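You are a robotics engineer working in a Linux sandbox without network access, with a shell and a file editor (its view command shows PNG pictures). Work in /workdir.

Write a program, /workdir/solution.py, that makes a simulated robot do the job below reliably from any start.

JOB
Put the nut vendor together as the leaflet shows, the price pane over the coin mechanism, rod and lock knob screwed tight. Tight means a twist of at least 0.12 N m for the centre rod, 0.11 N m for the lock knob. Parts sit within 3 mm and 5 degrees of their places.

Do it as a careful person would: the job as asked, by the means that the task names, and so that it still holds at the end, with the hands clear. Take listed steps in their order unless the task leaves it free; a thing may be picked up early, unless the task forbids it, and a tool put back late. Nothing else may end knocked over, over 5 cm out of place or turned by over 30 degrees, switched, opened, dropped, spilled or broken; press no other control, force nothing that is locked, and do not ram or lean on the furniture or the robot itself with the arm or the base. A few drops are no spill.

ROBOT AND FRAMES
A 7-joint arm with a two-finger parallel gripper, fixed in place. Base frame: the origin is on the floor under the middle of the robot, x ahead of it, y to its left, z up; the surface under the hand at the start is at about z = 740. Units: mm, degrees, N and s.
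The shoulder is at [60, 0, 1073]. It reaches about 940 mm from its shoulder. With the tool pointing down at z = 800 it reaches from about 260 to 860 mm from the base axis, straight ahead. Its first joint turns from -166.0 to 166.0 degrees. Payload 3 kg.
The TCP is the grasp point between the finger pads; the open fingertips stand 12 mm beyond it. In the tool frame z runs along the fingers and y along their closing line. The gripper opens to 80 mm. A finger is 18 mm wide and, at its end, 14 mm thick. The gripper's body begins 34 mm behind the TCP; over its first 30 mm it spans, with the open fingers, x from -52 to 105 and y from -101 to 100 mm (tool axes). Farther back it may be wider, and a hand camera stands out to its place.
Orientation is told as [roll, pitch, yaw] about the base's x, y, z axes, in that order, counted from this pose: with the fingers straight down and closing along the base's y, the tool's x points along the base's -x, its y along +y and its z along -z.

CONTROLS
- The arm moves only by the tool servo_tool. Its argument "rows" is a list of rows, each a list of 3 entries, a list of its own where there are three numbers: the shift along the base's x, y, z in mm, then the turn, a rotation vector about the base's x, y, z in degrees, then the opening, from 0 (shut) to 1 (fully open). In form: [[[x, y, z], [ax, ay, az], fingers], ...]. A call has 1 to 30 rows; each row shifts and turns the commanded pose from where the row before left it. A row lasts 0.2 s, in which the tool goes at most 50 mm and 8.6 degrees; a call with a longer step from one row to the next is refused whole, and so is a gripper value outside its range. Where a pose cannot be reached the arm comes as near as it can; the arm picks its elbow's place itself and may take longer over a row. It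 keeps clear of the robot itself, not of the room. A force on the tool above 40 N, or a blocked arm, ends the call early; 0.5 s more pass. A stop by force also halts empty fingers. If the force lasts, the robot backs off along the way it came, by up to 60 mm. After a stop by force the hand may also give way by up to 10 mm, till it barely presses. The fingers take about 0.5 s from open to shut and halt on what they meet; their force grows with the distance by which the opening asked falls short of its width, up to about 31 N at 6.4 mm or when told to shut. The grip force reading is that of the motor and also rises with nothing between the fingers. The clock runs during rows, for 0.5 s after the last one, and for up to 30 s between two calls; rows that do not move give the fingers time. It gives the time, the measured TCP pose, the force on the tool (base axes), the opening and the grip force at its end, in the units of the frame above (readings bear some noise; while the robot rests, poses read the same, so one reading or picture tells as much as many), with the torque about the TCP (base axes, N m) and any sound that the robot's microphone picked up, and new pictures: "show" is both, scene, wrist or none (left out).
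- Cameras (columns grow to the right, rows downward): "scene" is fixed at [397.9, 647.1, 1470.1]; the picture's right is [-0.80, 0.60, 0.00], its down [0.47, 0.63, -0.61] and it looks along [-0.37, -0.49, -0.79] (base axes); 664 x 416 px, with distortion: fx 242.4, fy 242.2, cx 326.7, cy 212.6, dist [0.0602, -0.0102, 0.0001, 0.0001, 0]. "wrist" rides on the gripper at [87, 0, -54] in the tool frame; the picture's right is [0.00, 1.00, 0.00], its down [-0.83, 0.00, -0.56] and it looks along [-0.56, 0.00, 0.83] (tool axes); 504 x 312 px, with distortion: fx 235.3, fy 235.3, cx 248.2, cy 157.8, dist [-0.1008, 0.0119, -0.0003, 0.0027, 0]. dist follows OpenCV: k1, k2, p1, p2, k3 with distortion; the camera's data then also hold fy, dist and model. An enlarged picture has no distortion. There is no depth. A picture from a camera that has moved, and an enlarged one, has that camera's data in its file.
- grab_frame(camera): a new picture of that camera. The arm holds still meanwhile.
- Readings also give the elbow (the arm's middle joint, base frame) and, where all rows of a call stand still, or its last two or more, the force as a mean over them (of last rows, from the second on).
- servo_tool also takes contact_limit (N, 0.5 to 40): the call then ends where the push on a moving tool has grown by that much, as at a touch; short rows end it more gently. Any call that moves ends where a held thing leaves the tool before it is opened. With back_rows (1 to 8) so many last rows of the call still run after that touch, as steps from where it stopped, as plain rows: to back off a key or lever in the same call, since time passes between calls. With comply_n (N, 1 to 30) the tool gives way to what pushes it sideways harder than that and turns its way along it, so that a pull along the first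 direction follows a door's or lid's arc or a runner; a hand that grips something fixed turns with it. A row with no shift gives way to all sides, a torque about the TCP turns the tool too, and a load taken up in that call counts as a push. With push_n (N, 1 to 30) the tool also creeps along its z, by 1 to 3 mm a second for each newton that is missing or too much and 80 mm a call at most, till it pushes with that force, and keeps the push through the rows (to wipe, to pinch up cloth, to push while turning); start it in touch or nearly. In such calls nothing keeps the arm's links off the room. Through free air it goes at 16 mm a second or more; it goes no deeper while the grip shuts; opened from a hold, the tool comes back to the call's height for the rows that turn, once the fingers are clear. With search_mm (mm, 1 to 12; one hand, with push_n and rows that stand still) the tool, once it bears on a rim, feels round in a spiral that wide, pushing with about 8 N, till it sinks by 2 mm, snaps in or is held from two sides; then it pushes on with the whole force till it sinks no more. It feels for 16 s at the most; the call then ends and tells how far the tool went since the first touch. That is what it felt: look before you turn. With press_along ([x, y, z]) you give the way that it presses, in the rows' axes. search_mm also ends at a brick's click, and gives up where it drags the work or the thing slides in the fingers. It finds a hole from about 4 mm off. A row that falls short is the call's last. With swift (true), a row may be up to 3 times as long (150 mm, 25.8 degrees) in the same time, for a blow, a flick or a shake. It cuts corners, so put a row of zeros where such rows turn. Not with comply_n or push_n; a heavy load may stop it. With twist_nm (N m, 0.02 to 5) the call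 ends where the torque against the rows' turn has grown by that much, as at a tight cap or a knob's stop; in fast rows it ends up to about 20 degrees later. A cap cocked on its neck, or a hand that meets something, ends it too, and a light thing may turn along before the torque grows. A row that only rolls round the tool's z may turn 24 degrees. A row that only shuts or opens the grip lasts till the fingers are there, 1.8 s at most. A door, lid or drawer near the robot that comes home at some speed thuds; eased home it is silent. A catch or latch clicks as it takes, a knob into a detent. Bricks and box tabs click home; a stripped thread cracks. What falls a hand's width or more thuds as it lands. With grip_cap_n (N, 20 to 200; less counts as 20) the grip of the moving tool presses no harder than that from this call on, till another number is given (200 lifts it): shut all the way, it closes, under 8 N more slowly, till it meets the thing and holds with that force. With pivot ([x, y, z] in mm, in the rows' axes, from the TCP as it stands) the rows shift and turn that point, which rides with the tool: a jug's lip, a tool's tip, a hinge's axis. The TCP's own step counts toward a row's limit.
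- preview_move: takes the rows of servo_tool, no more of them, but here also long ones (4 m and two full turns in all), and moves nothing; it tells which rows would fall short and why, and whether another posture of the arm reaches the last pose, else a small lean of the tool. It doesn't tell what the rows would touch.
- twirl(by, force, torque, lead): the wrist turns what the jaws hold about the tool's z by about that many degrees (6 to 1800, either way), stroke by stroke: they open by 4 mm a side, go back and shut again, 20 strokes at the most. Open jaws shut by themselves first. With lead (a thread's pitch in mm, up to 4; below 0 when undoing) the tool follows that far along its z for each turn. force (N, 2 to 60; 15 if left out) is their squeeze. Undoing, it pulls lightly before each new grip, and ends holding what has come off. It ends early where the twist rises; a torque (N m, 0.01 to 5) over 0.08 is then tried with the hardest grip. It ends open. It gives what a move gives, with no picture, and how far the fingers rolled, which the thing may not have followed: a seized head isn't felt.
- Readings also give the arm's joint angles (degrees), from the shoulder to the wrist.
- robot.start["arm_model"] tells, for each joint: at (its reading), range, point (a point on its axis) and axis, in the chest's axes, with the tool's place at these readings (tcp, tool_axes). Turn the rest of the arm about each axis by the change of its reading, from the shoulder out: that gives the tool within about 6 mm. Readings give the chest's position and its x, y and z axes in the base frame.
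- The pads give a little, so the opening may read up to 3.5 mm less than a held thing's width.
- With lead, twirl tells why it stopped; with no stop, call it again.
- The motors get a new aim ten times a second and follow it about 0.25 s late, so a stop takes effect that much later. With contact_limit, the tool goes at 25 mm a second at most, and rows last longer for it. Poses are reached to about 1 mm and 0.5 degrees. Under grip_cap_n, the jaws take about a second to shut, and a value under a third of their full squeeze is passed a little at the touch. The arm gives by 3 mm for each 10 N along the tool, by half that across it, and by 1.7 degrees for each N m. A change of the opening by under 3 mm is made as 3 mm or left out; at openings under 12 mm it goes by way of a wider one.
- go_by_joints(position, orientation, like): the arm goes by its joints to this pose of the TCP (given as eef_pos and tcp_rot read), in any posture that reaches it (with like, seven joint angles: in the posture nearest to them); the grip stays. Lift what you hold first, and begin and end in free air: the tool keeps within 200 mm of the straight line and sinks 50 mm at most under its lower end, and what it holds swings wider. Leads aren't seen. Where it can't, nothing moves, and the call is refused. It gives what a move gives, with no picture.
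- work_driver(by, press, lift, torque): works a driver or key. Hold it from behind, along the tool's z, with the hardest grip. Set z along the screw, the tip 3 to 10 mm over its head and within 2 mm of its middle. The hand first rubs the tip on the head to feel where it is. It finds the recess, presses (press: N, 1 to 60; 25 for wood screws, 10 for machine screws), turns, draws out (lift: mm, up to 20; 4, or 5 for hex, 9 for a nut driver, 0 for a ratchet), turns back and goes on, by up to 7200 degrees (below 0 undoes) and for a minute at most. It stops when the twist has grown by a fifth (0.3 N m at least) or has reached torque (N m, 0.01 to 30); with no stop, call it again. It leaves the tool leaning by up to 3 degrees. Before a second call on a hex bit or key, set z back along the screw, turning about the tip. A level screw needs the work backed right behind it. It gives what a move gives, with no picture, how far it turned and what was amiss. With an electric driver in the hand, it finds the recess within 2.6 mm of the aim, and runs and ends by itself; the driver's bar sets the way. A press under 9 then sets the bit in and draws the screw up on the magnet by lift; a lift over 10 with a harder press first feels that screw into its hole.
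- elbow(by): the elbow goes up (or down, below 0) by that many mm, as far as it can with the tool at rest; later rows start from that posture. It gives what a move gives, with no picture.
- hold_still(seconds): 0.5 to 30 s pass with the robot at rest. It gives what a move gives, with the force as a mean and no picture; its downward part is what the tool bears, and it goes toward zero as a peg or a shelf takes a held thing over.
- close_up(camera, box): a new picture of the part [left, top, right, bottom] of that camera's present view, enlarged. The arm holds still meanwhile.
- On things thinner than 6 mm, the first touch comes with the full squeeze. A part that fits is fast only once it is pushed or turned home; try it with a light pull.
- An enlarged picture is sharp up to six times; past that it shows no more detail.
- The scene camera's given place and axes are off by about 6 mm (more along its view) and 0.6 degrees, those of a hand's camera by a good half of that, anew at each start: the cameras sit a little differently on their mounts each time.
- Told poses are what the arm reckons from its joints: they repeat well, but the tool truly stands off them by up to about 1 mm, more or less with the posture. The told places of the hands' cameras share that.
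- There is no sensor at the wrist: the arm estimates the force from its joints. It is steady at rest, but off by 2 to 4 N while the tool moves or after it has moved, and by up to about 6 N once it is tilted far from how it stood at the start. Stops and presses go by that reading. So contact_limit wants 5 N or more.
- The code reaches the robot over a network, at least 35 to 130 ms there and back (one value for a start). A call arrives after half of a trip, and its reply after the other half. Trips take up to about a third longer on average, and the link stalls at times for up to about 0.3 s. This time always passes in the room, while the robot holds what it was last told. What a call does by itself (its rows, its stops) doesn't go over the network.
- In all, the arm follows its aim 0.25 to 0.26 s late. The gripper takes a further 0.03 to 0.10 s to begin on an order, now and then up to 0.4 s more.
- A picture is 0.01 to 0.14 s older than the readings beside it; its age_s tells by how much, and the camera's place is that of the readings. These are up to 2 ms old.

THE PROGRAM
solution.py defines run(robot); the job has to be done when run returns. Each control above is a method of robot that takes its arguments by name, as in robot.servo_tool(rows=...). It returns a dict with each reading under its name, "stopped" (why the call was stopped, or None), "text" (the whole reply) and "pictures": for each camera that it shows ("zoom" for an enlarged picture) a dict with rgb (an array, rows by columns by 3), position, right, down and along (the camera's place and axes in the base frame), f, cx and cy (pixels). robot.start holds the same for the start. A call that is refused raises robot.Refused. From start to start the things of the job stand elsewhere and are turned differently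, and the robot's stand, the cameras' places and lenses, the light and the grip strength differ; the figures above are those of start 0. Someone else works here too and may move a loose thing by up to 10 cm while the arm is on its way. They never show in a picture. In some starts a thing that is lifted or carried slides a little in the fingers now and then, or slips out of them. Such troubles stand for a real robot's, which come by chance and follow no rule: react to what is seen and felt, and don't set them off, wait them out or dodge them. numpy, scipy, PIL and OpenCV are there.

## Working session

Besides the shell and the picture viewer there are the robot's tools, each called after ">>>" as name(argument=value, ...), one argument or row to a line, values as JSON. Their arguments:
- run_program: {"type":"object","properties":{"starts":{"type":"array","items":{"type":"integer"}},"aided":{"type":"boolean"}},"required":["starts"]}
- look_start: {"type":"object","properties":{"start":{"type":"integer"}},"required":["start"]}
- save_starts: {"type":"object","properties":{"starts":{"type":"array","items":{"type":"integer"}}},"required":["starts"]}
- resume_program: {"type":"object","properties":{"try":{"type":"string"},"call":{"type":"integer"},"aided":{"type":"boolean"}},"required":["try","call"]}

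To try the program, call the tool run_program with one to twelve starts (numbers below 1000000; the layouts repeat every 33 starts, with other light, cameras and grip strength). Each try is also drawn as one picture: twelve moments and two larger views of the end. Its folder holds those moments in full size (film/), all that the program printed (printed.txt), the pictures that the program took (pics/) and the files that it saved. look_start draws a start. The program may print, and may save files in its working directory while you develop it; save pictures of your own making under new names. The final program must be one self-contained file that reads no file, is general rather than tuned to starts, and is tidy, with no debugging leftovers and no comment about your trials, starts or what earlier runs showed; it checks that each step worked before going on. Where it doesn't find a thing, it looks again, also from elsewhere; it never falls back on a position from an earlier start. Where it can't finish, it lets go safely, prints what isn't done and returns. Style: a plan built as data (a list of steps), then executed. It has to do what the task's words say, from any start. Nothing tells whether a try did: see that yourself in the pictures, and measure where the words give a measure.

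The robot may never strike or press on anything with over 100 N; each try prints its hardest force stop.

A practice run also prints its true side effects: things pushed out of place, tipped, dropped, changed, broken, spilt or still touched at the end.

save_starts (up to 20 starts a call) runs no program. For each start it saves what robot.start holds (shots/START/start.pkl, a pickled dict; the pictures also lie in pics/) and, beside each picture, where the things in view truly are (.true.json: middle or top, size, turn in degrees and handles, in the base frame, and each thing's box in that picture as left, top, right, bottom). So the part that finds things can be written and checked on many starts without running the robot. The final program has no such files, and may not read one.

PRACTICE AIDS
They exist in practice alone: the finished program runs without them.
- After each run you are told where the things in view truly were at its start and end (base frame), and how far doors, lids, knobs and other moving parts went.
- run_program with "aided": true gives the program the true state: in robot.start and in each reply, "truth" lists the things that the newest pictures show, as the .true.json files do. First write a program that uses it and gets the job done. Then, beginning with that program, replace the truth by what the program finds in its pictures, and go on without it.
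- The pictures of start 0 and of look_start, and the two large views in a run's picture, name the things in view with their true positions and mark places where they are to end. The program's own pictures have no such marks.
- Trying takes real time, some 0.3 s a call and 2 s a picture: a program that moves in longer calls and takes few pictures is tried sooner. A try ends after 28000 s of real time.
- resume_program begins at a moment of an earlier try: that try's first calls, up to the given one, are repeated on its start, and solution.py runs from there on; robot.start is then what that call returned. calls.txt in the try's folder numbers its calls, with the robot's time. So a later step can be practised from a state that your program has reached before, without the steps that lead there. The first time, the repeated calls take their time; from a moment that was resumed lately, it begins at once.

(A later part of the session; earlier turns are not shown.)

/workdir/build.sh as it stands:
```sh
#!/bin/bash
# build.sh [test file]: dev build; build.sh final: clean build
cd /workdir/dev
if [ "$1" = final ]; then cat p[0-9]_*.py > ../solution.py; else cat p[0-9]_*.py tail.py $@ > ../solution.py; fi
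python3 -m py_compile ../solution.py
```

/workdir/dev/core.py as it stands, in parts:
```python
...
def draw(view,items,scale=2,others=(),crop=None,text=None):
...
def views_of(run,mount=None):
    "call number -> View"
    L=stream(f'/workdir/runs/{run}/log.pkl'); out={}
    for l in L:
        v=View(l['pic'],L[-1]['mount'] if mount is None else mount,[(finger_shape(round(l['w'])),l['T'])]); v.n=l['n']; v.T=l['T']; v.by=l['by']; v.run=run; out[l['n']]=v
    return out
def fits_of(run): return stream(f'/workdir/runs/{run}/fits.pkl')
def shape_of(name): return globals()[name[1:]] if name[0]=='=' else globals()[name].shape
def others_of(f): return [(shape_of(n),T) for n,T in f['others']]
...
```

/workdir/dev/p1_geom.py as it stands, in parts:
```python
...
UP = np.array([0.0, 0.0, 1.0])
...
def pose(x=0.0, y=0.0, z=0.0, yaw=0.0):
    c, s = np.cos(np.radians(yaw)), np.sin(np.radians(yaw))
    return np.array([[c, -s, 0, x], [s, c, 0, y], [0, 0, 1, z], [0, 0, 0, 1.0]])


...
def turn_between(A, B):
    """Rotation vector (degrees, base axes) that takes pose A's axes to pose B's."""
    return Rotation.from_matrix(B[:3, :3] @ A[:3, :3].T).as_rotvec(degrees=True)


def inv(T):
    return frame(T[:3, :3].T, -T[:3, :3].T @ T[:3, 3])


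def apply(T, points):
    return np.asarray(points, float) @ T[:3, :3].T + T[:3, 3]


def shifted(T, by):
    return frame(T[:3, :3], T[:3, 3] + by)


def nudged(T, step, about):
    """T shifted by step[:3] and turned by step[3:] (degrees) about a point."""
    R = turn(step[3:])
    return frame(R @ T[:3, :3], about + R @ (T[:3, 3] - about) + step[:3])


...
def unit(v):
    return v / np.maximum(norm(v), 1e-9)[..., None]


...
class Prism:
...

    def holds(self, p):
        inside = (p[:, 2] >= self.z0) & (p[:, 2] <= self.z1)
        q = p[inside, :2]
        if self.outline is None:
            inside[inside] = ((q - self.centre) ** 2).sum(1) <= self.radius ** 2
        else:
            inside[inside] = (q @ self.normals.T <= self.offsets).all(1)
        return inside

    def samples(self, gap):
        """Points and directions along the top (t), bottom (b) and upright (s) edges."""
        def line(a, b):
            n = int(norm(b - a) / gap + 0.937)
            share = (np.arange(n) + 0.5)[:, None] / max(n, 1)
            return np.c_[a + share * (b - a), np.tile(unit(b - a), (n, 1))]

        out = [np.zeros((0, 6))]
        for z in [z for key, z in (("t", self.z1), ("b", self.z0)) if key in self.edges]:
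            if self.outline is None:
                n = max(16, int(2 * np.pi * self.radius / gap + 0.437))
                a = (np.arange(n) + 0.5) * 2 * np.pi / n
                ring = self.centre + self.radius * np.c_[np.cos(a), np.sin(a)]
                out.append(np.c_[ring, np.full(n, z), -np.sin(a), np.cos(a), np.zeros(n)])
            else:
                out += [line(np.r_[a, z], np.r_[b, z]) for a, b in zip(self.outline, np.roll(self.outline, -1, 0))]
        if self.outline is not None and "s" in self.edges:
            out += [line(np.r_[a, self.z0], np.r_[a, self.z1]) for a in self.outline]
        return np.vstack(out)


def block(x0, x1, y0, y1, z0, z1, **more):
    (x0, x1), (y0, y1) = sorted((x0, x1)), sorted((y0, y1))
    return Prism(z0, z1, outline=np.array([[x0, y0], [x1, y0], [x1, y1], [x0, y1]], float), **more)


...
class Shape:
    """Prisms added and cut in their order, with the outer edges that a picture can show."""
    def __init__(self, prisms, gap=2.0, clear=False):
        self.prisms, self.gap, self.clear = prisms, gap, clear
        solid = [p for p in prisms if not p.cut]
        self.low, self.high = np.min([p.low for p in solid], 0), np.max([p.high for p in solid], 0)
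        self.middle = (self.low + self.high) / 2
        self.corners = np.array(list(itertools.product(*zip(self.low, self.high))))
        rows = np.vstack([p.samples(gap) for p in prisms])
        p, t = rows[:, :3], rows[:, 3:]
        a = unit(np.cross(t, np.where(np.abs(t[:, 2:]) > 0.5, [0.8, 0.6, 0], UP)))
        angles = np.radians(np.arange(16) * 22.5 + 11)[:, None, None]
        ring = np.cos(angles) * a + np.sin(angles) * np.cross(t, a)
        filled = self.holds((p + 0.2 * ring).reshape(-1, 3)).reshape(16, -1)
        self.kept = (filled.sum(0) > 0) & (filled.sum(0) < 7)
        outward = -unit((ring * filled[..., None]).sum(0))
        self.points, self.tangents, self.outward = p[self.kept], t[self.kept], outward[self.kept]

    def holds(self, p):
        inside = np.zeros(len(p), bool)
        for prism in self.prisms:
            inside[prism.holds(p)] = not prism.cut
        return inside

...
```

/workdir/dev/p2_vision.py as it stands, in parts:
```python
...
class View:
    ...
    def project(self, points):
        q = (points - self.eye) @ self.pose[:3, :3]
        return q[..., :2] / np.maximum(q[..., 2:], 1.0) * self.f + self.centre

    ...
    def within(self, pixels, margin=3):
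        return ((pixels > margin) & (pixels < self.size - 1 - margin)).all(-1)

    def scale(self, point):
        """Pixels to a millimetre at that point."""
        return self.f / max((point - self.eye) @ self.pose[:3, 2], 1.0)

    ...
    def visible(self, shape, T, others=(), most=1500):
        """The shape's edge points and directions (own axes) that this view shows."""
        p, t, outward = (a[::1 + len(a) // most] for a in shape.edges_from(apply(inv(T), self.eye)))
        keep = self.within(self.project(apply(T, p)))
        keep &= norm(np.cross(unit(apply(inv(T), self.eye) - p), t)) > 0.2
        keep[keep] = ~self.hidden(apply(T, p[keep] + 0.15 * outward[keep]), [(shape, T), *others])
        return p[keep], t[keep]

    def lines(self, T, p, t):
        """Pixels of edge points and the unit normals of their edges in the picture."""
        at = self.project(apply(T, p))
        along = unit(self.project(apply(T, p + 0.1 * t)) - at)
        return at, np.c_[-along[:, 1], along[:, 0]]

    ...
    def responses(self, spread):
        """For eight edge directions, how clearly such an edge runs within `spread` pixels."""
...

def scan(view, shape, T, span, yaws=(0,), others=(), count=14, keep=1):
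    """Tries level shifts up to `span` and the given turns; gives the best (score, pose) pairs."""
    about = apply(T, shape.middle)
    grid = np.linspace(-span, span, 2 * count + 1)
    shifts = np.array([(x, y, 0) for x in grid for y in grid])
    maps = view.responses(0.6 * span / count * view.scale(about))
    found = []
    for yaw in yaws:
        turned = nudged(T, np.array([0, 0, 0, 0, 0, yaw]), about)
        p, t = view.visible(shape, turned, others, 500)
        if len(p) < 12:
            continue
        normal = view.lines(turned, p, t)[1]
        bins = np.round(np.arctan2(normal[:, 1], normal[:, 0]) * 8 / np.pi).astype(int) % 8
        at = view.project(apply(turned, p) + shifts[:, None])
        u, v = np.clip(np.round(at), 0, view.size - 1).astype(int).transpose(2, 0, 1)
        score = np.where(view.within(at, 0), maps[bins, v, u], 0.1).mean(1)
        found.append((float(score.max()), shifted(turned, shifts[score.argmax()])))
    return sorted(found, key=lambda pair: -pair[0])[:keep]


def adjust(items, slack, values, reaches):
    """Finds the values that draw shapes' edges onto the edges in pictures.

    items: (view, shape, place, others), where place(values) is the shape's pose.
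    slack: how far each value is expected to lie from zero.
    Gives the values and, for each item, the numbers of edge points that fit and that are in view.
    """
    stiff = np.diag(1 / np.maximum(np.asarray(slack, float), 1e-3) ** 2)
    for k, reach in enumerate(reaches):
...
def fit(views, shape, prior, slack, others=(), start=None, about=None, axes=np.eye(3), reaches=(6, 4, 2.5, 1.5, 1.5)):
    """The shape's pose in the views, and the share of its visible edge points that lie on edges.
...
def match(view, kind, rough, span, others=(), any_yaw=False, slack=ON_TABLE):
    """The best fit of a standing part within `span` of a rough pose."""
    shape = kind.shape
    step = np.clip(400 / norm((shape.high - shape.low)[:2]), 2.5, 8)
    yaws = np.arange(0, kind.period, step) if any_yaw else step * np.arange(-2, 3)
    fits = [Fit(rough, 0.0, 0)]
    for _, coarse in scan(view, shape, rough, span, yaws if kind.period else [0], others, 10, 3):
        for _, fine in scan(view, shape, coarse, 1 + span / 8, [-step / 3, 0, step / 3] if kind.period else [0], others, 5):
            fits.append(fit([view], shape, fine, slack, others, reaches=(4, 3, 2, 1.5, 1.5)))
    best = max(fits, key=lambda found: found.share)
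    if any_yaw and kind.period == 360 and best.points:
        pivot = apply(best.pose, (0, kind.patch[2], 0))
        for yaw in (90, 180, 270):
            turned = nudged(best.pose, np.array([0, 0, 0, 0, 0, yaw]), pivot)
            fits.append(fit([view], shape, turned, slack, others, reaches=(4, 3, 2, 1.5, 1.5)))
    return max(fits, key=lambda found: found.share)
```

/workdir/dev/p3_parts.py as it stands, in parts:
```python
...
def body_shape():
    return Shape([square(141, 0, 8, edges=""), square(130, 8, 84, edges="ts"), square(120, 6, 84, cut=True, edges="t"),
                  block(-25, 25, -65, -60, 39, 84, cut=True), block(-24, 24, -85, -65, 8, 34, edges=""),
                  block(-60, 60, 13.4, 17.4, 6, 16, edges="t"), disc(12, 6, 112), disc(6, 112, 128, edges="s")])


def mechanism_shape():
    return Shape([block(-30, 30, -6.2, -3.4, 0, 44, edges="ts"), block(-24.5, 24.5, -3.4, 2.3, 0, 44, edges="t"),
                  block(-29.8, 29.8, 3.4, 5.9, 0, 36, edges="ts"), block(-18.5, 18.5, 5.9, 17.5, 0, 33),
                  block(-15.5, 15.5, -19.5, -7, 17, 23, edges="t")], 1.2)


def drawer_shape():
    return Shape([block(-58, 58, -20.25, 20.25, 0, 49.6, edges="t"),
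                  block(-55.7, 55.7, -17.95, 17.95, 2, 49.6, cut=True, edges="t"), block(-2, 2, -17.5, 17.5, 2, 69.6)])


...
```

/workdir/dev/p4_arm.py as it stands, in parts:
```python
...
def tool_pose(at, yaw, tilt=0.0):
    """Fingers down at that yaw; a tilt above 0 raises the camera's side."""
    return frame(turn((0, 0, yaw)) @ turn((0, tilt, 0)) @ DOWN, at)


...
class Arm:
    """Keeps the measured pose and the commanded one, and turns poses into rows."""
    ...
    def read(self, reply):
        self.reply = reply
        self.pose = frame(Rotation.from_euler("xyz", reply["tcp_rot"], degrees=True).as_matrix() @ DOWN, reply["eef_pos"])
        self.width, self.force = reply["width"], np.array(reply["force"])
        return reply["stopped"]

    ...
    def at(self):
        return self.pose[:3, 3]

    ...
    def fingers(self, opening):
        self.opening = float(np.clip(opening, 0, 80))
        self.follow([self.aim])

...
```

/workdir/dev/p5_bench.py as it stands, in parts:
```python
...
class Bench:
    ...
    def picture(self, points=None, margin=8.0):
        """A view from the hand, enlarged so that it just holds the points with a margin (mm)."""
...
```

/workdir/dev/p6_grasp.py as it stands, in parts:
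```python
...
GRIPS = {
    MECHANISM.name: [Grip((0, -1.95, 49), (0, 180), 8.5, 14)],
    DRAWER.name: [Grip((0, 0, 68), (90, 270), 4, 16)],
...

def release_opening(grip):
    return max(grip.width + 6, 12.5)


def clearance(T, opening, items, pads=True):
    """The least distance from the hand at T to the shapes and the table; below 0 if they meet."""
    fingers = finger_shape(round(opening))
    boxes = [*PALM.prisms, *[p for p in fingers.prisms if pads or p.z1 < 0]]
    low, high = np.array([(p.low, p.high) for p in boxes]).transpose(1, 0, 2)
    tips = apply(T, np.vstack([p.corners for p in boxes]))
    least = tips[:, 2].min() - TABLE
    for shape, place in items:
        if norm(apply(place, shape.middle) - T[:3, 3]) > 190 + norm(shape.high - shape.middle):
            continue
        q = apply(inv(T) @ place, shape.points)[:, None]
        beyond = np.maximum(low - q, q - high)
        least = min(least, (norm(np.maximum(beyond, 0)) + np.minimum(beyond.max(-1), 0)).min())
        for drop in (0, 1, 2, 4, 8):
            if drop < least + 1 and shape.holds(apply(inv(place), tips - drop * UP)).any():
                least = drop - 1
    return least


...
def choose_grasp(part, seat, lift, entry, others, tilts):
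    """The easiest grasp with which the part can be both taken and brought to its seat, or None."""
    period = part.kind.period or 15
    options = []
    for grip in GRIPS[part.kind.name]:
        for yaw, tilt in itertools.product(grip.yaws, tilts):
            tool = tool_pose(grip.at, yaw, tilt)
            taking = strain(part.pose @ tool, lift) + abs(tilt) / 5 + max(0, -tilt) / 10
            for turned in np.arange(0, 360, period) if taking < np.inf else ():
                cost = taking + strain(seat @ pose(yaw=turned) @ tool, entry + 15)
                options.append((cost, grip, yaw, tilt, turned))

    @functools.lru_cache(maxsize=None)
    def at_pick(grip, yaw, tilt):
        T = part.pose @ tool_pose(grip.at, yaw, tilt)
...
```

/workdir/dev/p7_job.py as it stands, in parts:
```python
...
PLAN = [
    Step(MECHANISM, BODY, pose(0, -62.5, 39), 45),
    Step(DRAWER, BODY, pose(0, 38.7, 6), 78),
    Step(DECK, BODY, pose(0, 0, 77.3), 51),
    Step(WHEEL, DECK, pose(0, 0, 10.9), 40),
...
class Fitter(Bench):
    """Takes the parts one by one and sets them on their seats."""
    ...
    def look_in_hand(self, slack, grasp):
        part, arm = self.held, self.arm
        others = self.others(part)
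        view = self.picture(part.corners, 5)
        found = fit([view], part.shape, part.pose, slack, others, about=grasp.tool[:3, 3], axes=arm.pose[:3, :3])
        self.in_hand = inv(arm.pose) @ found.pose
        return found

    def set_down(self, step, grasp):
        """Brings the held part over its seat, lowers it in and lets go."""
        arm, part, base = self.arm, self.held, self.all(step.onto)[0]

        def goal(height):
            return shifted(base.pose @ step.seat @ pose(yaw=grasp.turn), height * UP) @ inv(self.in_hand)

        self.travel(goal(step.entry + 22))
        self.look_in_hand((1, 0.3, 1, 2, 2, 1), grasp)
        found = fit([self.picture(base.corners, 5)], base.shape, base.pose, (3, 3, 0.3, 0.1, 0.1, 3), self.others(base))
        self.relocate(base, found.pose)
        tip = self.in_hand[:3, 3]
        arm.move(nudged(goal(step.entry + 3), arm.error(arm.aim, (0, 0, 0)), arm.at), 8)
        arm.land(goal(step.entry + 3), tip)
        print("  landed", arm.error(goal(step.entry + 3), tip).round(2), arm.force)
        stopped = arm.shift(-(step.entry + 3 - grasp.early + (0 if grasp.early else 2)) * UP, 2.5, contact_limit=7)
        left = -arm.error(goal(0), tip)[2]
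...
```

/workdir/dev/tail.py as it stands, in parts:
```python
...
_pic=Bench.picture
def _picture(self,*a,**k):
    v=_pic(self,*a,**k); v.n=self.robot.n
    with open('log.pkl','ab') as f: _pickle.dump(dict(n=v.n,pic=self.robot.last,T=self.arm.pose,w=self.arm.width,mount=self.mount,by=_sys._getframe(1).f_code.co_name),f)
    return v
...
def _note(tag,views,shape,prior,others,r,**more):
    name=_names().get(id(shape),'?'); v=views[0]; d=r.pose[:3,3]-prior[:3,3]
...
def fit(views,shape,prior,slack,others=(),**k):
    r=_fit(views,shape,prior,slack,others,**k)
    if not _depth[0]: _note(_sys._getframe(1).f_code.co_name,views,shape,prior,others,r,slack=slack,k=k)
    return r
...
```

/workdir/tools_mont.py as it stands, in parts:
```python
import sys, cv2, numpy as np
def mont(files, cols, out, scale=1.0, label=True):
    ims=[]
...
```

View /workdir/tmp/m.png

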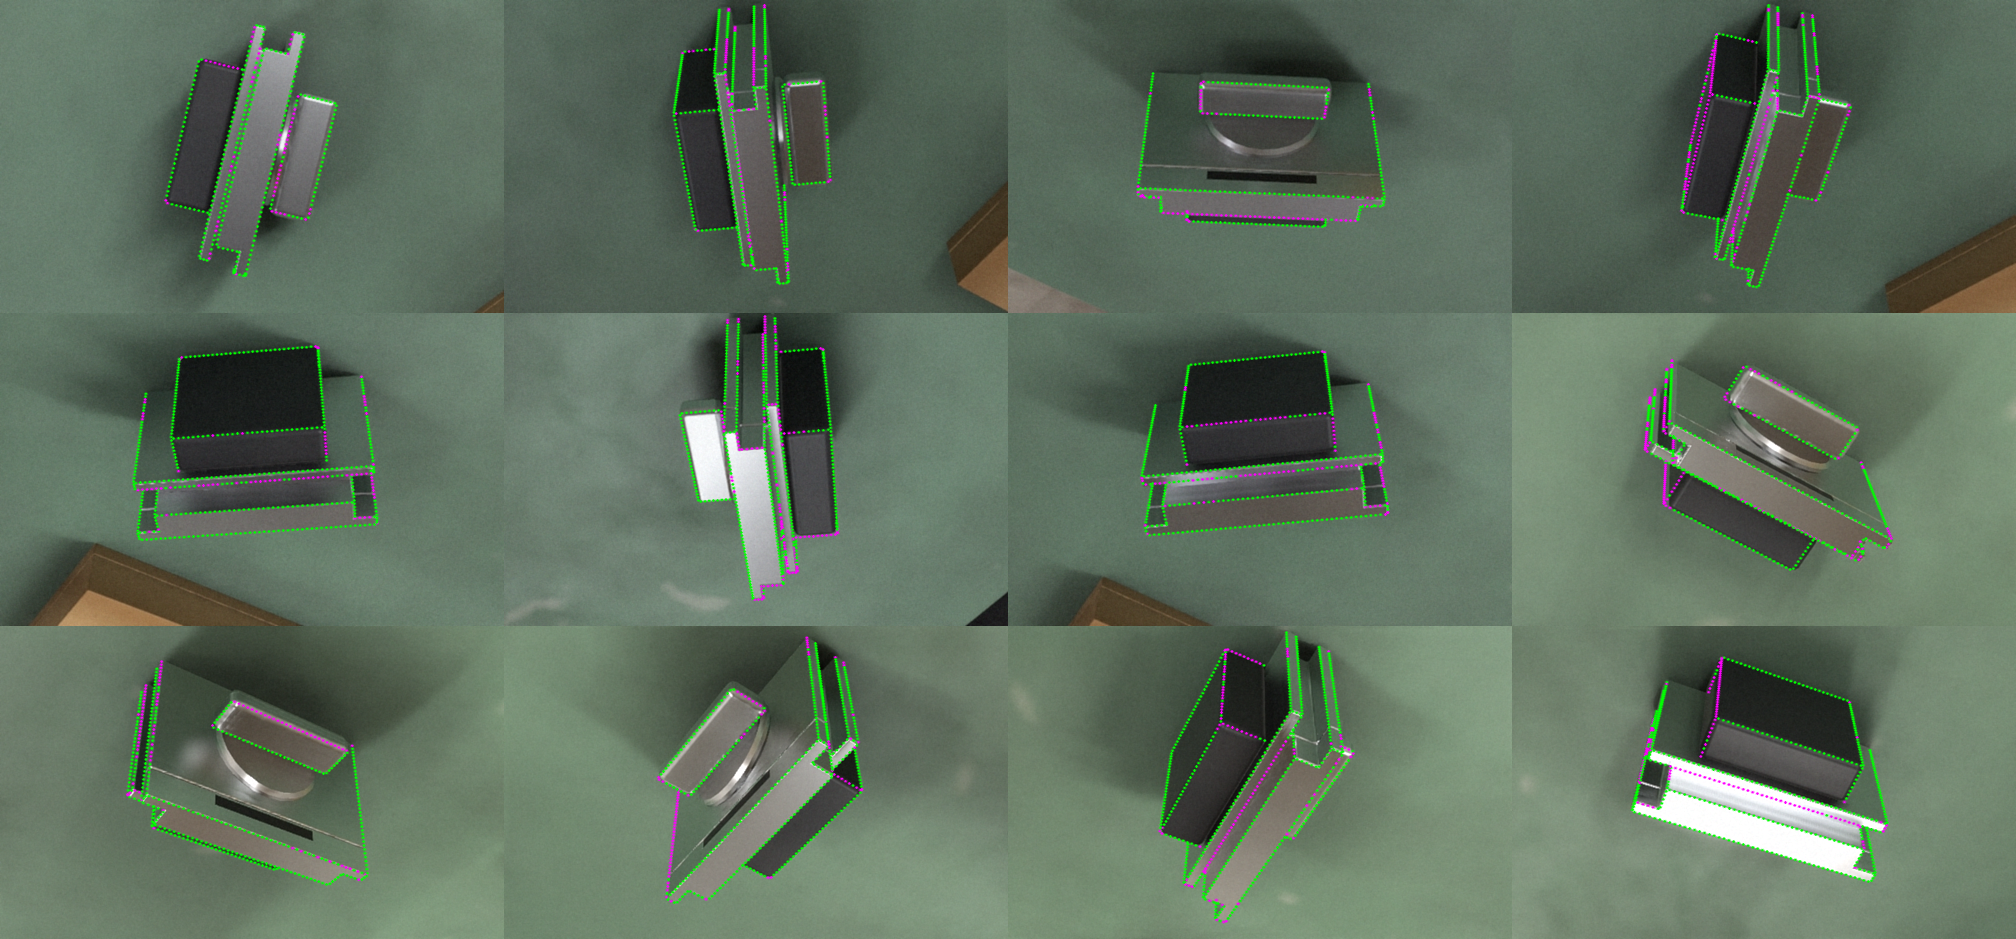

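```bash
cd /workdir; python3 - <<'E'
p='/workdir/dev/p1_geom.py'; s=open(p).read()
s=s.replace('''    def samples(self, gap):''','''    def samples(self, gap, edges):''')
s=s.replace('if key in self.edges]','if key in edges]').replace('and "s" in self.edges:\n            out +=','and "s" in edges:\n            out +=')
a=s.index("        rows = np.vstack([p.samples(gap) for p in prisms])"); b=s.index("    def holds(self, p):\n        inside = np.zeros")
s=s[:a]+'''        self.points, self.tangents, self.outward = self.outer([p.samples(gap, p.edges) for p in prisms])
        self.rims = self.outer([p.samples(max(gap, 2.5), "t") for p in prisms])[0]

    def outer(self, samples):
        """Those edge samples that lie on a convex edge: their points, directions and outward normals."""
        p, t = np.hsplit(np.vstack(samples), 2)
        a = unit(np.cross(t, np.where(np.abs(t[:, 2:]) > 0.5, [0.8, 0.6, 0], UP)))
        angles = np.radians(np.arange(16) * 22.5 + 11)[:, None, None]
        ring = np.cos(angles) * a + np.sin(angles) * np.cross(t, a)
        filled = self.holds((p + 0.2 * ring).reshape(-1, 3)).reshape(16, -1)
        kept = (filled.sum(0) > 0) & (filled.sum(0) < 7)
        return p[kept], t[kept], -unit((ring * filled[..., None]).sum(0))[kept]

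'''+s[b:]
open(p,'w').write(s)
p='/workdir/dev/p3_parts.py'; s=open(p).read()
a=s.index("def mechanism_shape"); b=s.index("def drawer_shape")
s=s[:a]+'''def mechanism_shape():
    return Shape([block(-29.85, 29.85, -6.05, -3.25, 0, 44, edges="ts"), block(-24.4, 24.4, -3.25, 2.5, 0, 44, edges="ts"),
                  block(-24.4, 24.4, 2.5, 3.3, 0, 35.8, edges=""), block(-29.85, 29.85, 3.3, 6.05, 0, 35.8, edges="ts"),
                  block(-18.5, 18.5, 6.05, 17.6, 0.5, 33), block(-16.3, 16.3, -19.5, -9.2, 13, 19.5, edges="t")], 1.2)


'''+s[b:]
open(p,'w').write(s)
p='/workdir/dev/p6_grasp.py'; s=open(p).read()
s=s.replace("shape.points)","shape.rims)").replace("(0, -1.95, 49)","(0, -1.8, 49.3)")
s=s.replace("tool_pose(grip.at, yaw, tilt)","grip_pose(grip, yaw, tilt)")
s=s.replace('''def release_opening''','''def grip_pose(grip, yaw, tilt):
    """The tool's pose on the part; tilted fingers reach no lower than upright ones."""
    T = tool_pose(grip.at, yaw, tilt)
    return shifted(T, (grip.at[2] - 11.5 - apply(T, [(-9, 0, 11.5), (9, 0, 11.5)])[:, 2].min()) * UP)


def release_opening''')
open(p,'w').write(s)
E
./build.sh t_job.py; echo /workdir/runs/012_start3/state0.pkl > resume.txt
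```

```text
(no output)
```

>>> resume_program(
  try="012_start3",
  call=49,
  aided=true,
)

```text
start 3: the program ran to its end; ended at 168 s after 38 calls; force stops 0; side effects: vd cash is still touched; picture: runs/013_start3/film.png
truly, at the start (base frame, mm): coin drawer middle [550.0, 66.0, 775.0], turned 151.0 degrees; coin mechanism middle [444.0, 221.0, 762.0], turned 15.0 degrees; hopper deck middle [408.0, 525.0, 761.0], turned -39.0 degrees; portion wheel middle [343.0, 383.0, 752.0], turned -45.0 degrees; portion sleeve middle [118.0, 498.0, 750.0], turned 170.0 degrees; portion sleeve middle [383.0, 316.0, 750.0], turned 134.0 degrees; portion sleeve middle [72.0, 561.0, 750.0], turned 107.0 degrees; chute cover middle [231.0, 417.0, 750.0], turned 114.0 degrees; corner post middle [872.0, 157.0, 800.0], turned -74.0 degrees; corner post middle [887.0, 103.0, 800.0], turned -74.0 degrees; corner post middle [920.0, 171.0, 800.0], turned -74.0 degrees; corner post middle [935.0, 118.0, 800.0], turned -74.0 degrees; clear pane middle [766.0, 311.0, 791.0], turned -34.0 degrees; clear pane middle [746.0, 281.0, 791.0], turned -34.0 degrees; clear pane middle [726.0, 251.0, 791.0], turned -34.0 degrees; price pane middle [706.0, 221.0, 791.0], turned -34.0 degrees
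truly, at the end (base frame, mm): coin drawer middle [557.0, 360.0, 787.0], turned 135.0 degrees; coin mechanism middle [486.0, 287.0, 802.0], turned -45.0 degrees; hopper deck middle [408.0, 525.0, 761.0], turned -39.0 degrees; portion wheel middle [343.0, 383.0, 752.0], turned -45.0 degrees; portion sleeve middle [118.0, 498.0, 750.0], turned 170.0 degrees; portion sleeve middle [383.0, 316.0, 750.0], turned 134.0 degrees; portion sleeve middle [72.0, 561.0, 750.0], turned 107.0 degrees; chute cover middle [231.0, 417.0, 750.0], turned 114.0 degrees; corner post middle [872.0, 157.0, 800.0], turned -74.0 degrees; corner post middle [887.0, 103.0, 800.0], turned -74.0 degrees; corner post middle [920.0, 171.0, 800.0], turned -74.0 degrees; corner post middle [935.0, 118.0, 800.0], turned -74.0 degrees; clear pane middle [766.0, 311.0, 791.0], turned -34.0 degrees; clear pane middle [746.0, 281.0, 791.0], turned -34.0 degrees; clear pane middle [726.0, 251.0, 791.0], turned -34.0 degrees; price pane middle [706.0, 221.0, 791.0], turned -34.0 degrees
STEP 0 coin mechanism after call 50 clock 0 real 59
  grasp 12.0 (0, -1.8, 49.3) tilt 34 twist 165 101 early 0
    53 recheck MECHANISM 0.70/341 at [445.8 221.9 739.8] 14.8 d [ 1.26 -0.13 -0.12] [-0.2 -0.   0.1]
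  width 8.2 33.9 missed [-0.5  0.   0. ] [-2.2  1.3  1.4]
    56 look_in_hand MECHANISM 0.67/161 at [444.8 221.4 739.5] 14.6 d [-0.67 -0.4  -0.46] [-0.4 -0.3 -0.4]
  lifted [-2.6  0.2 -1.4] 8.2
    59 look_in_hand MECHANISM 0.76/168 at [486.6 288.7 844.9] -44.0 d [-0.02  0.02 -1.02] [-0.4  0.   0.4]
    60 set_down BODY 0.87/594 at [531.5 332.5 740.1] -44.9 d [-0.08 -0.18  0.01] [ 0.  -0.   0.1]
  landed [ 0.08 -0.11  0.03 -0.18  0.19  0.02] [-1.2  2.9 -0.7]
   #66 stop: stopped in row 21: the force on the tool changed by as much as was asked; the commanded pose now lies on the row's line, as far along as the tool got
  lowered True [ 0.49  0.05 -0.43  0.1  -0.26 -0.02] [-1.9  0.6  0.7]
    69 set_down MECHANISM 0.68/320 at [488.  288.1 779.6] -45.3 d [ 0.62 -0.04  0.58] [-0.7 -0.  -0.4]
STEP 1 coin drawer after call 69 clock 136 real 89
  grasp 7.8 (0, 0, 68) tilt 28 twist 53 9 early 0
    71 recheck DRAWER 0.78/349 at [551.1  66.1 738.8] 150.6 d [ 0.84  0.24 -0.65] [-0.  -0.  -0.2]
  width 3.4 34.3 missed [-0.9 -0.2 -1. ] [0.  0.3 1.5]
    74 look_in_hand DRAWER 0.78/251 at [551.5  66.  738.6] 150.7 d [ 0.54 -0.36 -0.36] [-0.3 -0.1 -0.1]
  lifted [-0.9 -0.6 -0.4] 3.4
    77 look_in_hand DRAWER 0.84/252 at [557.9 360.3 846. ] 135.4 d [-0.6   0.05  0.46] [0.  0.4 0.2]
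    78 set_down BODY 0.87/391 at [531.2 332.7 740. ] -44.9 d [-0.32  0.22 -0.15] [-0.   0.1 -0. ]
  landed [ 0.24  0.07 -0.17 -0.2  -0.34  0.21] [-0.5 -0.1  0.5]
   #87 stop: stopped in row 4: the force on the tool changed by as much as was asked; the commanded pose now lies on the row's line, as far along as the tool got
  lowered True [-0.35 -0.03  5.27  0.07  0.35 -0.16] [-1.   0.3  1.8]
TROUBLE jammed
```

```bash
cd /workdir; cat > sheet.sh <<'E'
#!/bin/bash
# sheet.sh run from to [cols] [scale]: overlays of calls from..to
python3 - "$@" <<'P'
import sys,glob,os; sys.path.insert(0,'/workdir')
from tools_mont import *
run,a,b=sys.argv[1],int(sys.argv[2]),int(sys.argv[3])
f=[x for x in sorted(glob.glob(f'/workdir/runs/{run}/dbg/*.jpg')) if a<=int(os.path.basename(x)[:4])<=b]
mont(f,int(sys.argv[4]) if len(sys.argv)>4 else 3,'/workdir/tmp/m.png',float(sys.argv[5]) if len(sys.argv)>5 else 1,False)
P
E
chmod +x sheet.sh; ./sheet.sh 013_start3 0 99
```

```text
(no output)
```

View /workdir/tmp/m.png

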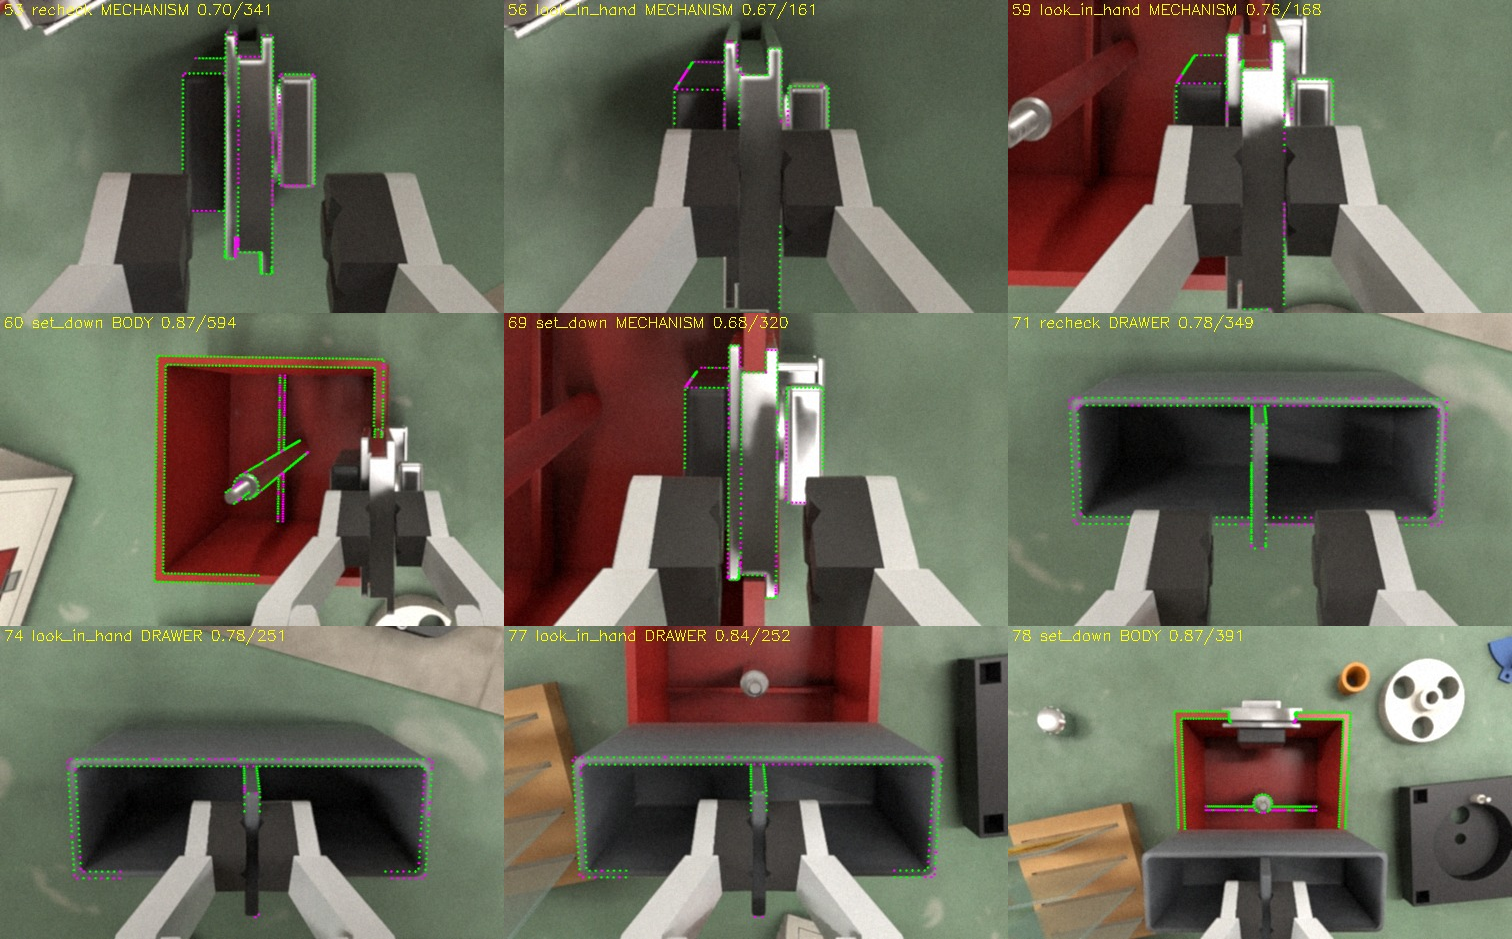

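```bash
cd /workdir; tail -3 runs/013_start3/calls.txt; wc -l runs/013_start3/calls.txt; sed -i 's/square(120, 6, 84, cut/square(120, 12, 84, cut/; s/13.4, 17.4, 6, 16/13.4, 17.4, 12, 16/; s/disc(12, 6, 112)/disc(12, 12, 112)/' dev/p3_parts.py; sed -i 's/pose(0, 38.7, 6), 78/pose(0, 38.7, 12), 72/; s/pose(0, -62.5, 39), 45/pose(0, -62.5, 39.6), 44.4/' dev/p7_job.py; ./build.sh t_job.py; echo /workdir/runs/013_start3/state1.pkl > resume.txt
```

```text
85 160.3 s servo_tool
86 166.9 s servo_tool
87 168.4 s servo_tool
87 runs/013_start3/calls.txt
```

>>> resume_program(
  try="013_start3",
  call=69,
  aided=true,
)

```text
start 3: the program ran to its end; ended at 192 s after 35 calls; force stops 0; side effects: vd deck is still touched; picture: runs/014_start3/film.png
truly, at the start (base frame, mm): coin drawer middle [550.0, 66.0, 775.0], turned 151.0 degrees; coin mechanism middle [444.0, 221.0, 762.0], turned 15.0 degrees; hopper deck middle [408.0, 525.0, 761.0], turned -39.0 degrees; portion wheel middle [343.0, 383.0, 752.0], turned -45.0 degrees; portion sleeve middle [118.0, 498.0, 750.0], turned 170.0 degrees; portion sleeve middle [383.0, 316.0, 750.0], turned 134.0 degrees; portion sleeve middle [72.0, 561.0, 750.0], turned 107.0 degrees; chute cover middle [231.0, 417.0, 750.0], turned 114.0 degrees; corner post middle [872.0, 157.0, 800.0], turned -74.0 degrees; corner post middle [887.0, 103.0, 800.0], turned -74.0 degrees; corner post middle [920.0, 171.0, 800.0], turned -74.0 degrees; corner post middle [935.0, 118.0, 800.0], turned -74.0 degrees; clear pane middle [766.0, 311.0, 791.0], turned -34.0 degrees; clear pane middle [746.0, 281.0, 791.0], turned -34.0 degrees; clear pane middle [726.0, 251.0, 791.0], turned -34.0 degrees; price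 pane middle [706.0, 221.0, 791.0], turned -34.0 degrees
truly, at the end (base frame, mm): coin drawer middle [558.0, 360.0, 787.0], turned 135.0 degrees; coin mechanism middle [486.0, 287.0, 802.0], turned -45.0 degrees; hopper deck middle [530.0, 334.0, 868.0], turned -45.0 degrees; portion wheel middle [343.0, 383.0, 752.0], turned -45.0 degrees; portion sleeve middle [118.0, 498.0, 750.0], turned 170.0 degrees; portion sleeve middle [383.0, 316.0, 750.0], turned 134.0 degrees; portion sleeve middle [72.0, 561.0, 750.0], turned 107.0 degrees; chute cover middle [231.0, 417.0, 750.0], turned 114.0 degrees; corner post middle [872.0, 157.0, 800.0], turned -74.0 degrees; corner post middle [887.0, 103.0, 800.0], turned -74.0 degrees; corner post middle [920.0, 171.0, 800.0], turned -74.0 degrees; corner post middle [935.0, 118.0, 800.0], turned -74.0 degrees; clear pane middle [766.0, 311.0, 791.0], turned -34.0 degrees; clear pane middle [746.0, 281.0, 791.0], turned -34.0 degrees; clear pane middle [726.0, 251.0, 791.0], turned -34.0 degrees; price pane middle [706.0, 221.0, 791.0], turned -34.0 degrees
STEP 1 coin drawer after call 70 clock 0 real 28
  grasp 6.4 (0, 0, 68) tilt 22 twist 53 9 early 0
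    72 recheck DRAWER 0.78/375 at [551.3  66.1 739.2] 150.5 d [ 1.1   0.24 -0.2 ] [-0.  -0.  -0.2]
  width 3.4 34.5 missed [0.1 0.  0.1] [-0.2  0.9  1.1]
    75 look_in_hand DRAWER 0.83/259 at [551.6  65.7 738.8] 150.6 d [ 0.14 -0.55 -0.31] [-0.5  0.2 -0.1]
  lifted [-1.1 -0.6 -1.9] 3.4
    78 look_in_hand DRAWER 0.88/260 at [558.  360.6 845.6] 135.5 d [-0.34 -0.42  0.1 ] [-0.2  0.3  0.1]
    79 set_down BODY 0.92/388 at [531.5 332.7 740.2] -44.9 d [-0.05  0.23  0.06] [-0.   0.  -0.1]
  landed [-0.03 -0.18  0.02  0.04  0.09  0.08] [-0.8 -0.2  0.2]
  lowered False [ 0.14  0.09 -1.12 -0.11 -0.02 -0.08] [-0.8 -1.2  4.8]
    91 set_down DRAWER 0.84/334 at [558.9 360.7 750.6] 135.2 d [ 0.12  0.58 -1.67] [-0.2  0.1  0.1]
STEP 2 deck after call 91 clock 172 real 61
  grasp 2.0 (-53, 0, 24.5) tilt 0 twist -10 5 early 0
    93 recheck DECK 0.91/654 at [409.3 525.3 739.4] -38.9 d [ 1.19  0.43 -0.15] [-0.   0.1 -0.1]
  width 23.9 34.3 missed [ 0.7  0.2 -0.4] [-1.4 -0.8  1.8]
    96 look_in_hand DECK 0.88/440 at [410.1 525.5 739.4] -38.3 d [0.7  0.25 0.02] [-0.1 -0.   0.5]
  lifted [-0.6 -1.3 -0.7] 23.8
    99 look_in_hand DECK 0.46/467 at [532.1 331.8 888.2] -45.6 d [ 0.86 -1.23 -1.42] [-0.1 -0.8 -0.5]
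    100 set_down BODY 0.93/164 at [532.  332.6 740.2] -45.1 d [ 0.49 -0.19  0.06] [-0.1  0.  -0.2]
  landed [ 0.01 -0.01  0.25  0.02  0.16  0.04] [-0.4 -1.7 -0.4]
   #104 stop: stopped in row 12: the force on the tool changed by as much as was asked; the commanded pose now lies on the row's line, as far along as the tool got
  lowered True [-0.22 -0.06 32.03 -0.23 -0.51 -0.14] [-1.5  0.7 -0.4]
TROUBLE jammed
```

```bash
cd /workdir; cat > tmp/a.py <<'E'
import sys,time,json; sys.path.insert(0,'/workdir/dev')
from core import *
V=views_of('014_start3'); F=fits_of('014_start3'); ims=[]
for f in F:
    if f['n'][0] in (96,99,100):
        v=V[f['n'][0]]; sh=shape_of(f['name']); ims.append(draw(v,[(sh,f['pose'])],1.5,others_of(f)))
        if f['n'][0]==99:
            for rx in (-8,-4,0,4,8):
                k=dict(f['k']); st=nudged(f['prior'],np.r_[0,0,0,v.T[:3,0]*rx],v.T[:3,3])
                r=fit([v],sh,f['prior'],(2,2,2,8,3,2),others_of(f),start=st,reaches=(12,8,6,4,2.5,1.5,1.5),**k)
                print(rx,r.share,(apply(r.pose,k['about'])-apply(f['prior'],k['about']))@v.T[:3,:3],turn_between(f['prior'],r.pose)@v.T[:3,:3])
                if rx==0: ims.append(draw(v,[(sh,r.pose)],1.5))
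mont(ims,2,'tmp/m.png')
E
python3 tmp/a.py
```

```text
-8 0.3849129593810445 [-0.07  0.46  2.8 ] [-6.9   2.37 -1.92]
-4 0.9092702169625246 [-0.98 -0.43  4.97] [-0.39  0.12  0.23]
0 0.5431578947368421 [-0.73 -0.39  5.17] [ 1.59 -0.33  0.47]
4 0.48081841432225064 [ 0.72 -1.84 -0.22] [ 2.3  -1.62  0.88]
8 0.4217506631299735 [ 0.21 -0.65  2.99] [10.2   0.8   0.03]
```

View /workdir/tmp/m.png

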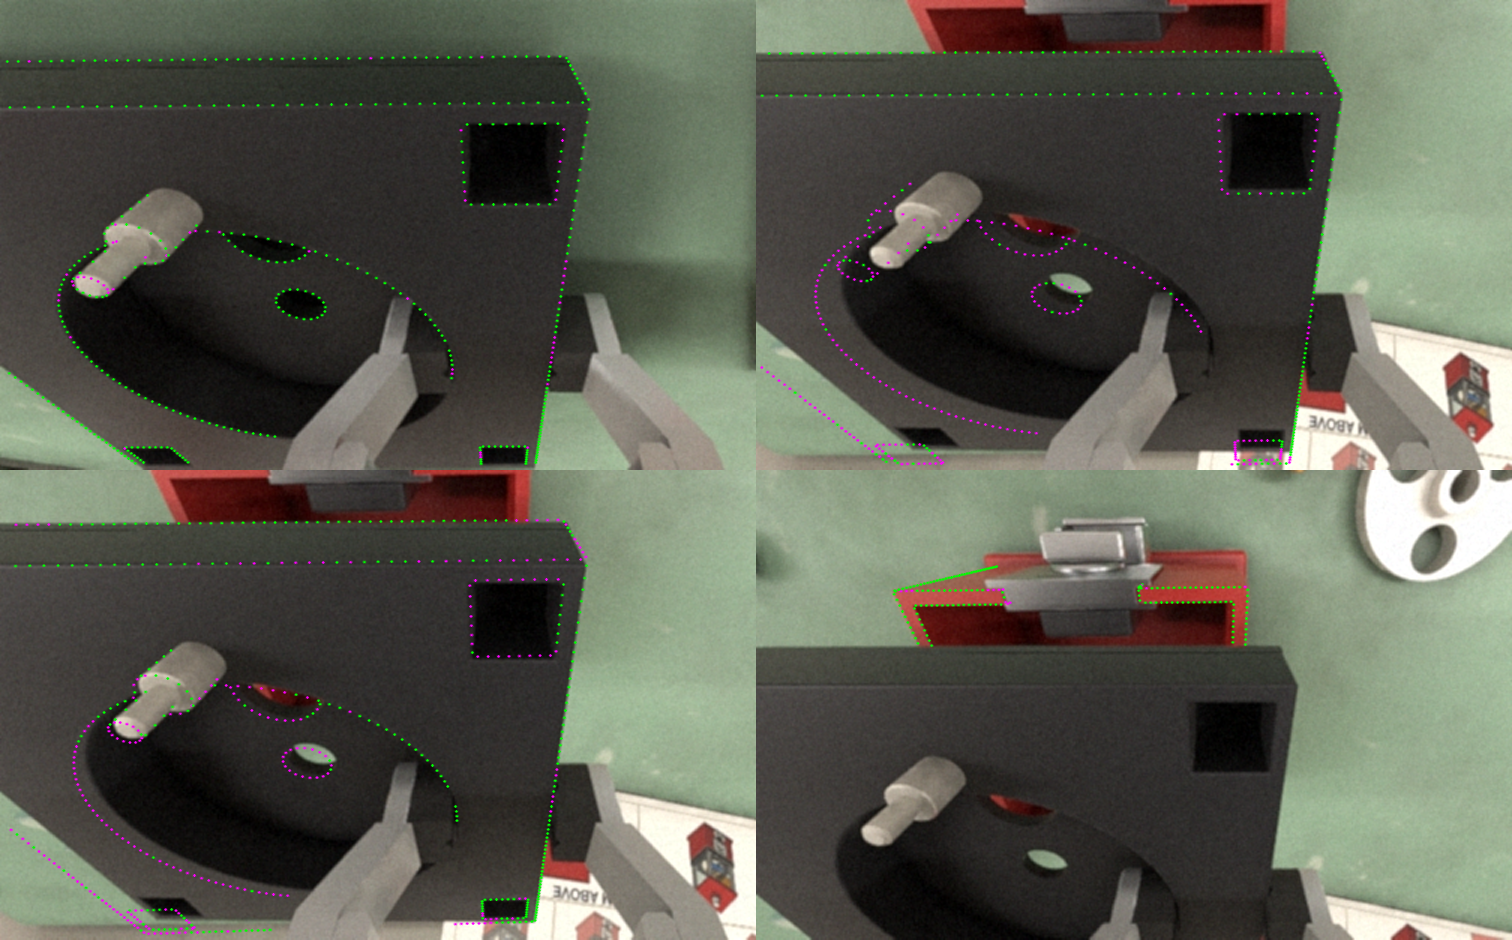

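```bash
cd /workdir; cat > dev/t_x.py <<'E'
def run(robot):
    a=Arm(robot); a.opening=0; print(a.at)
    r=robot.servo_tool(rows=[[[0,0,0],[0,0,0],0]]*3,push_n=10,search_mm=3,press_along=[0,0,-1]); print(r['text'][:900])
E
./build.sh t_x.py
```

```text
(no output)
```

>>> resume_program(
  try="014_start3",
  call=104,
  aided=true,
)

```text
start 3: the program ran to its end; ended at 200 s after 1 calls; force stops 0; side effects: vd deck is still touched; picture: runs/015_start3/film.png
truly, at the start (base frame, mm): coin drawer middle [550.0, 66.0, 775.0], turned 151.0 degrees; coin mechanism middle [444.0, 221.0, 762.0], turned 15.0 degrees; hopper deck middle [408.0, 525.0, 761.0], turned -39.0 degrees; portion wheel middle [343.0, 383.0, 752.0], turned -45.0 degrees; portion sleeve middle [118.0, 498.0, 750.0], turned 170.0 degrees; portion sleeve middle [383.0, 316.0, 750.0], turned 134.0 degrees; portion sleeve middle [72.0, 561.0, 750.0], turned 107.0 degrees; chute cover middle [231.0, 417.0, 750.0], turned 114.0 degrees; corner post middle [872.0, 157.0, 800.0], turned -74.0 degrees; corner post middle [887.0, 103.0, 800.0], turned -74.0 degrees; corner post middle [920.0, 171.0, 800.0], turned -74.0 degrees; corner post middle [935.0, 118.0, 800.0], turned -74.0 degrees; clear pane middle [766.0, 311.0, 791.0], turned -34.0 degrees; clear pane middle [746.0, 281.0, 791.0], turned -34.0 degrees; clear pane middle [726.0, 251.0, 791.0], turned -34.0 degrees; price pane middle [706.0, 221.0, 791.0], turned -34.0 degrees
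truly, at the end (base frame, mm): coin drawer middle [557.0, 360.0, 787.0], turned 136.0 degrees; coin mechanism middle [486.0, 287.0, 802.0], turned -44.0 degrees; hopper deck middle [530.0, 332.0, 840.0], turned -44.0 degrees; portion wheel middle [343.0, 383.0, 752.0], turned -45.0 degrees; portion sleeve middle [118.0, 498.0, 750.0], turned 170.0 degrees; portion sleeve middle [383.0, 316.0, 750.0], turned 134.0 degrees; portion sleeve middle [72.0, 561.0, 750.0], turned 107.0 degrees; chute cover middle [231.0, 417.0, 750.0], turned 114.0 degrees; corner post middle [872.0, 157.0, 800.0], turned -74.0 degrees; corner post middle [887.0, 103.0, 800.0], turned -74.0 degrees; corner post middle [920.0, 171.0, 800.0], turned -74.0 degrees; corner post middle [935.0, 118.0, 800.0], turned -74.0 degrees; clear pane middle [766.0, 311.0, 791.0], turned -34.0 degrees; clear pane middle [746.0, 281.0, 791.0], turned -34.0 degrees; clear pane middle [726.0, 251.0, 791.0], turned -34.0 degrees; price pane middle [706.0, 221.0, 791.0], turned -34.0 degrees
[494.4 371.3 842.6]
clock: 199.8
eef_pos: [493.8, 369.9, 841.7]
tcp_rot: [0.3, 0.2, 45.1]
force: [-1.0, -0.2, -1.1]
mean force: [0.04, -2.43, 6.52]
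moment: [0.12, -0.04, -0.03]
width: 23.8
finger_force: 34.5
joint angles: [59.2, 25.7, -18.4, 122.5, 14.7, 34.0, -14.9]
elbow: [189.0, 164.8, 1324.1]
joints allow a turn about the tool's z of: [160.0, -240.0]
the tool went since the first touch: [-0.4, -1.6, 0.4]
chest position: [-0.1, -0.0, 1073.1]
chest axes: [[1.0, -0.0001, 0.0], [0.0001, 1.0, -0.0001], [0.0, 0.0001, 1.0]]
stopped in row 3: it sank and bears again, or is held from two sides; the commanded pose is now the measured one
```

```bash
cd /workdir
python3 - <<'E'
p='/workdir/dev/p2_vision.py'; s=open(p).read()
a=s.index("def scan("); b=s.index("def adjust(")
s=s[:a]+'''def scan(view, shape, poses, shifts, spread, others=(), keep=1):
    """Tries each pose with each shift, `spread` mm apart; gives the best shift of the best poses."""
    maps = view.responses(0.6 * spread * view.scale(apply(poses[0], shape.middle)))
    found = []
    for T in poses:
        p, t = view.visible(shape, T, others, 500)
        if len(p) < 12:
            continue
        normal = view.lines(T, p, t)[1]
        bins = np.round(np.arctan2(normal[:, 1], normal[:, 0]) * 8 / np.pi).astype(int) % 8
        at = view.project(apply(T, p) + shifts[:, None])
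        u, v = np.clip(np.round(at), 0, view.size - 1).astype(int).transpose(2, 0, 1)
        score = np.where(view.within(at, 0), maps[bins, v, u], 0.1).mean(1)
        found.append((score.max(), shifted(T, shifts[score.argmax()])))
    return [T for _, T in sorted(found, key=lambda pair: -pair[0])[:keep]]


def level_scan(view, shape, T, span, count, yaws, others, keep=1):
    """A scan over level shifts up to `span` and the given turns."""
    grid = np.linspace(-span, span, 2 * count + 1)
    poses = [nudged(T, np.array([0, 0, 0, 0, 0, yaw]), apply(T, shape.middle)) for yaw in yaws]
    return scan(view, shape, poses, np.array([(x, y, 0) for x in grid for y in grid]), span / count, others, keep)


'''+s[b:]
s=s.replace("for _, coarse in scan(view, shape, rough, span, yaws if kind.period else [0], others, 10, 3):","for coarse in level_scan(view, shape, rough, span, 10, yaws if kind.period else [0], others, 3):")
s=s.replace("for _, fine in scan(view, shape, coarse, 1 + span / 8, [-step / 3, 0, step / 3] if kind.period else [0], others, 5):","for fine in level_scan(view, shape, coarse, 1 + span / 8, 5, [-step / 3, 0, step / 3] if kind.period else [0], others):")
open(p,'w').write(s)
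p='/workdir/dev/p7_job.py'; s=open(p).read()
s=s.replace('''    def set_down(self''','''    def look_for_slip(self, grasp):
        """Finds the held part anew, which may have slid down or swung in the fingers."""
        part, tool = self.held, self.arm.pose
        others = self.others(part)
        view = self.picture(np.vstack([part.corners, part.corners - 8 * UP]), 3)
        options = dict(about=grasp.tool[:3, 3], axes=tool[:3, :3])
        fits = [fit([view], part.shape, part.pose, (0.3, 0.3, 0.3, 0.5, 0.5, 0.5), others, **options)]
        across = np.cross(tool[:3, 1], UP)
        for drops in np.arange(1, 13, 0.5).reshape(3, -1):
            swung = [nudged(part.pose, np.r_[0, 0, 0, angle * tool[:3, 1]], tool[:3, 3]) for angle in (-3, 0, 3)]
            shifts = np.array([x * across - z * UP for x in np.arange(-1.5, 1.6, 0.5) for z in drops])
            for start in scan(view, part.shape, swung, shifts, 0.6, others):
                fits.append(fit([view], part.shape, start, (1, 0.3, 1, 1, 2, 0.5), others, **options))
        found = max(fits, key=lambda f: f.share + 0.06 * (f is fits[0]))
        print("  slip", ((inv(tool) @ found.pose)[:3, 3] - self.in_hand[:3, 3]).round(2), [round(f.share, 2) for f in fits])
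        self.in_hand = inv(tool) @ found.pose
        return found

    def set_down(self''')
s=s.replace("self.look_in_hand((1, 0.3, 1, 2, 2, 1), grasp)","self.look_for_slip(grasp)")
s=s.replace("pose(0, 0, 77.3), 51","pose(0, 0, 77.6), 50").replace("pose(0, 38.7, 12)","pose(0, 38.7, 11)")
open(p,'w').write(s)
p='/workdir/dev/tail.py'; s=open(p).read()
s=s.replace("    if not _depth[0]: _note(","    if not _depth[0] and _sys._getframe(1).f_code.co_name!='look_for_slip': _note(")
s+='''
_slip=Fitter.look_for_slip
def _look_for_slip(self,*a):
    prior=self.arm.pose@self.in_hand; r=_slip(self,*a); _note('slip',[_lastview[0]],self.held.shape,prior,self.others(self.held),r); return r
Fitter.look_for_slip=_look_for_slip
'''
s=s.replace("v=_pic(self,*a,**k); v.n=self.robot.n","v=_pic(self,*a,**k); v.n=self.robot.n; _lastview[0]=v").replace("_B=None","_lastview=[None]")
open(p,'w').write(s)
E
./build.sh t_job.py; echo /workdir/runs/014_start3/state2.pkl > resume.txt
```

```text
(no output)
```

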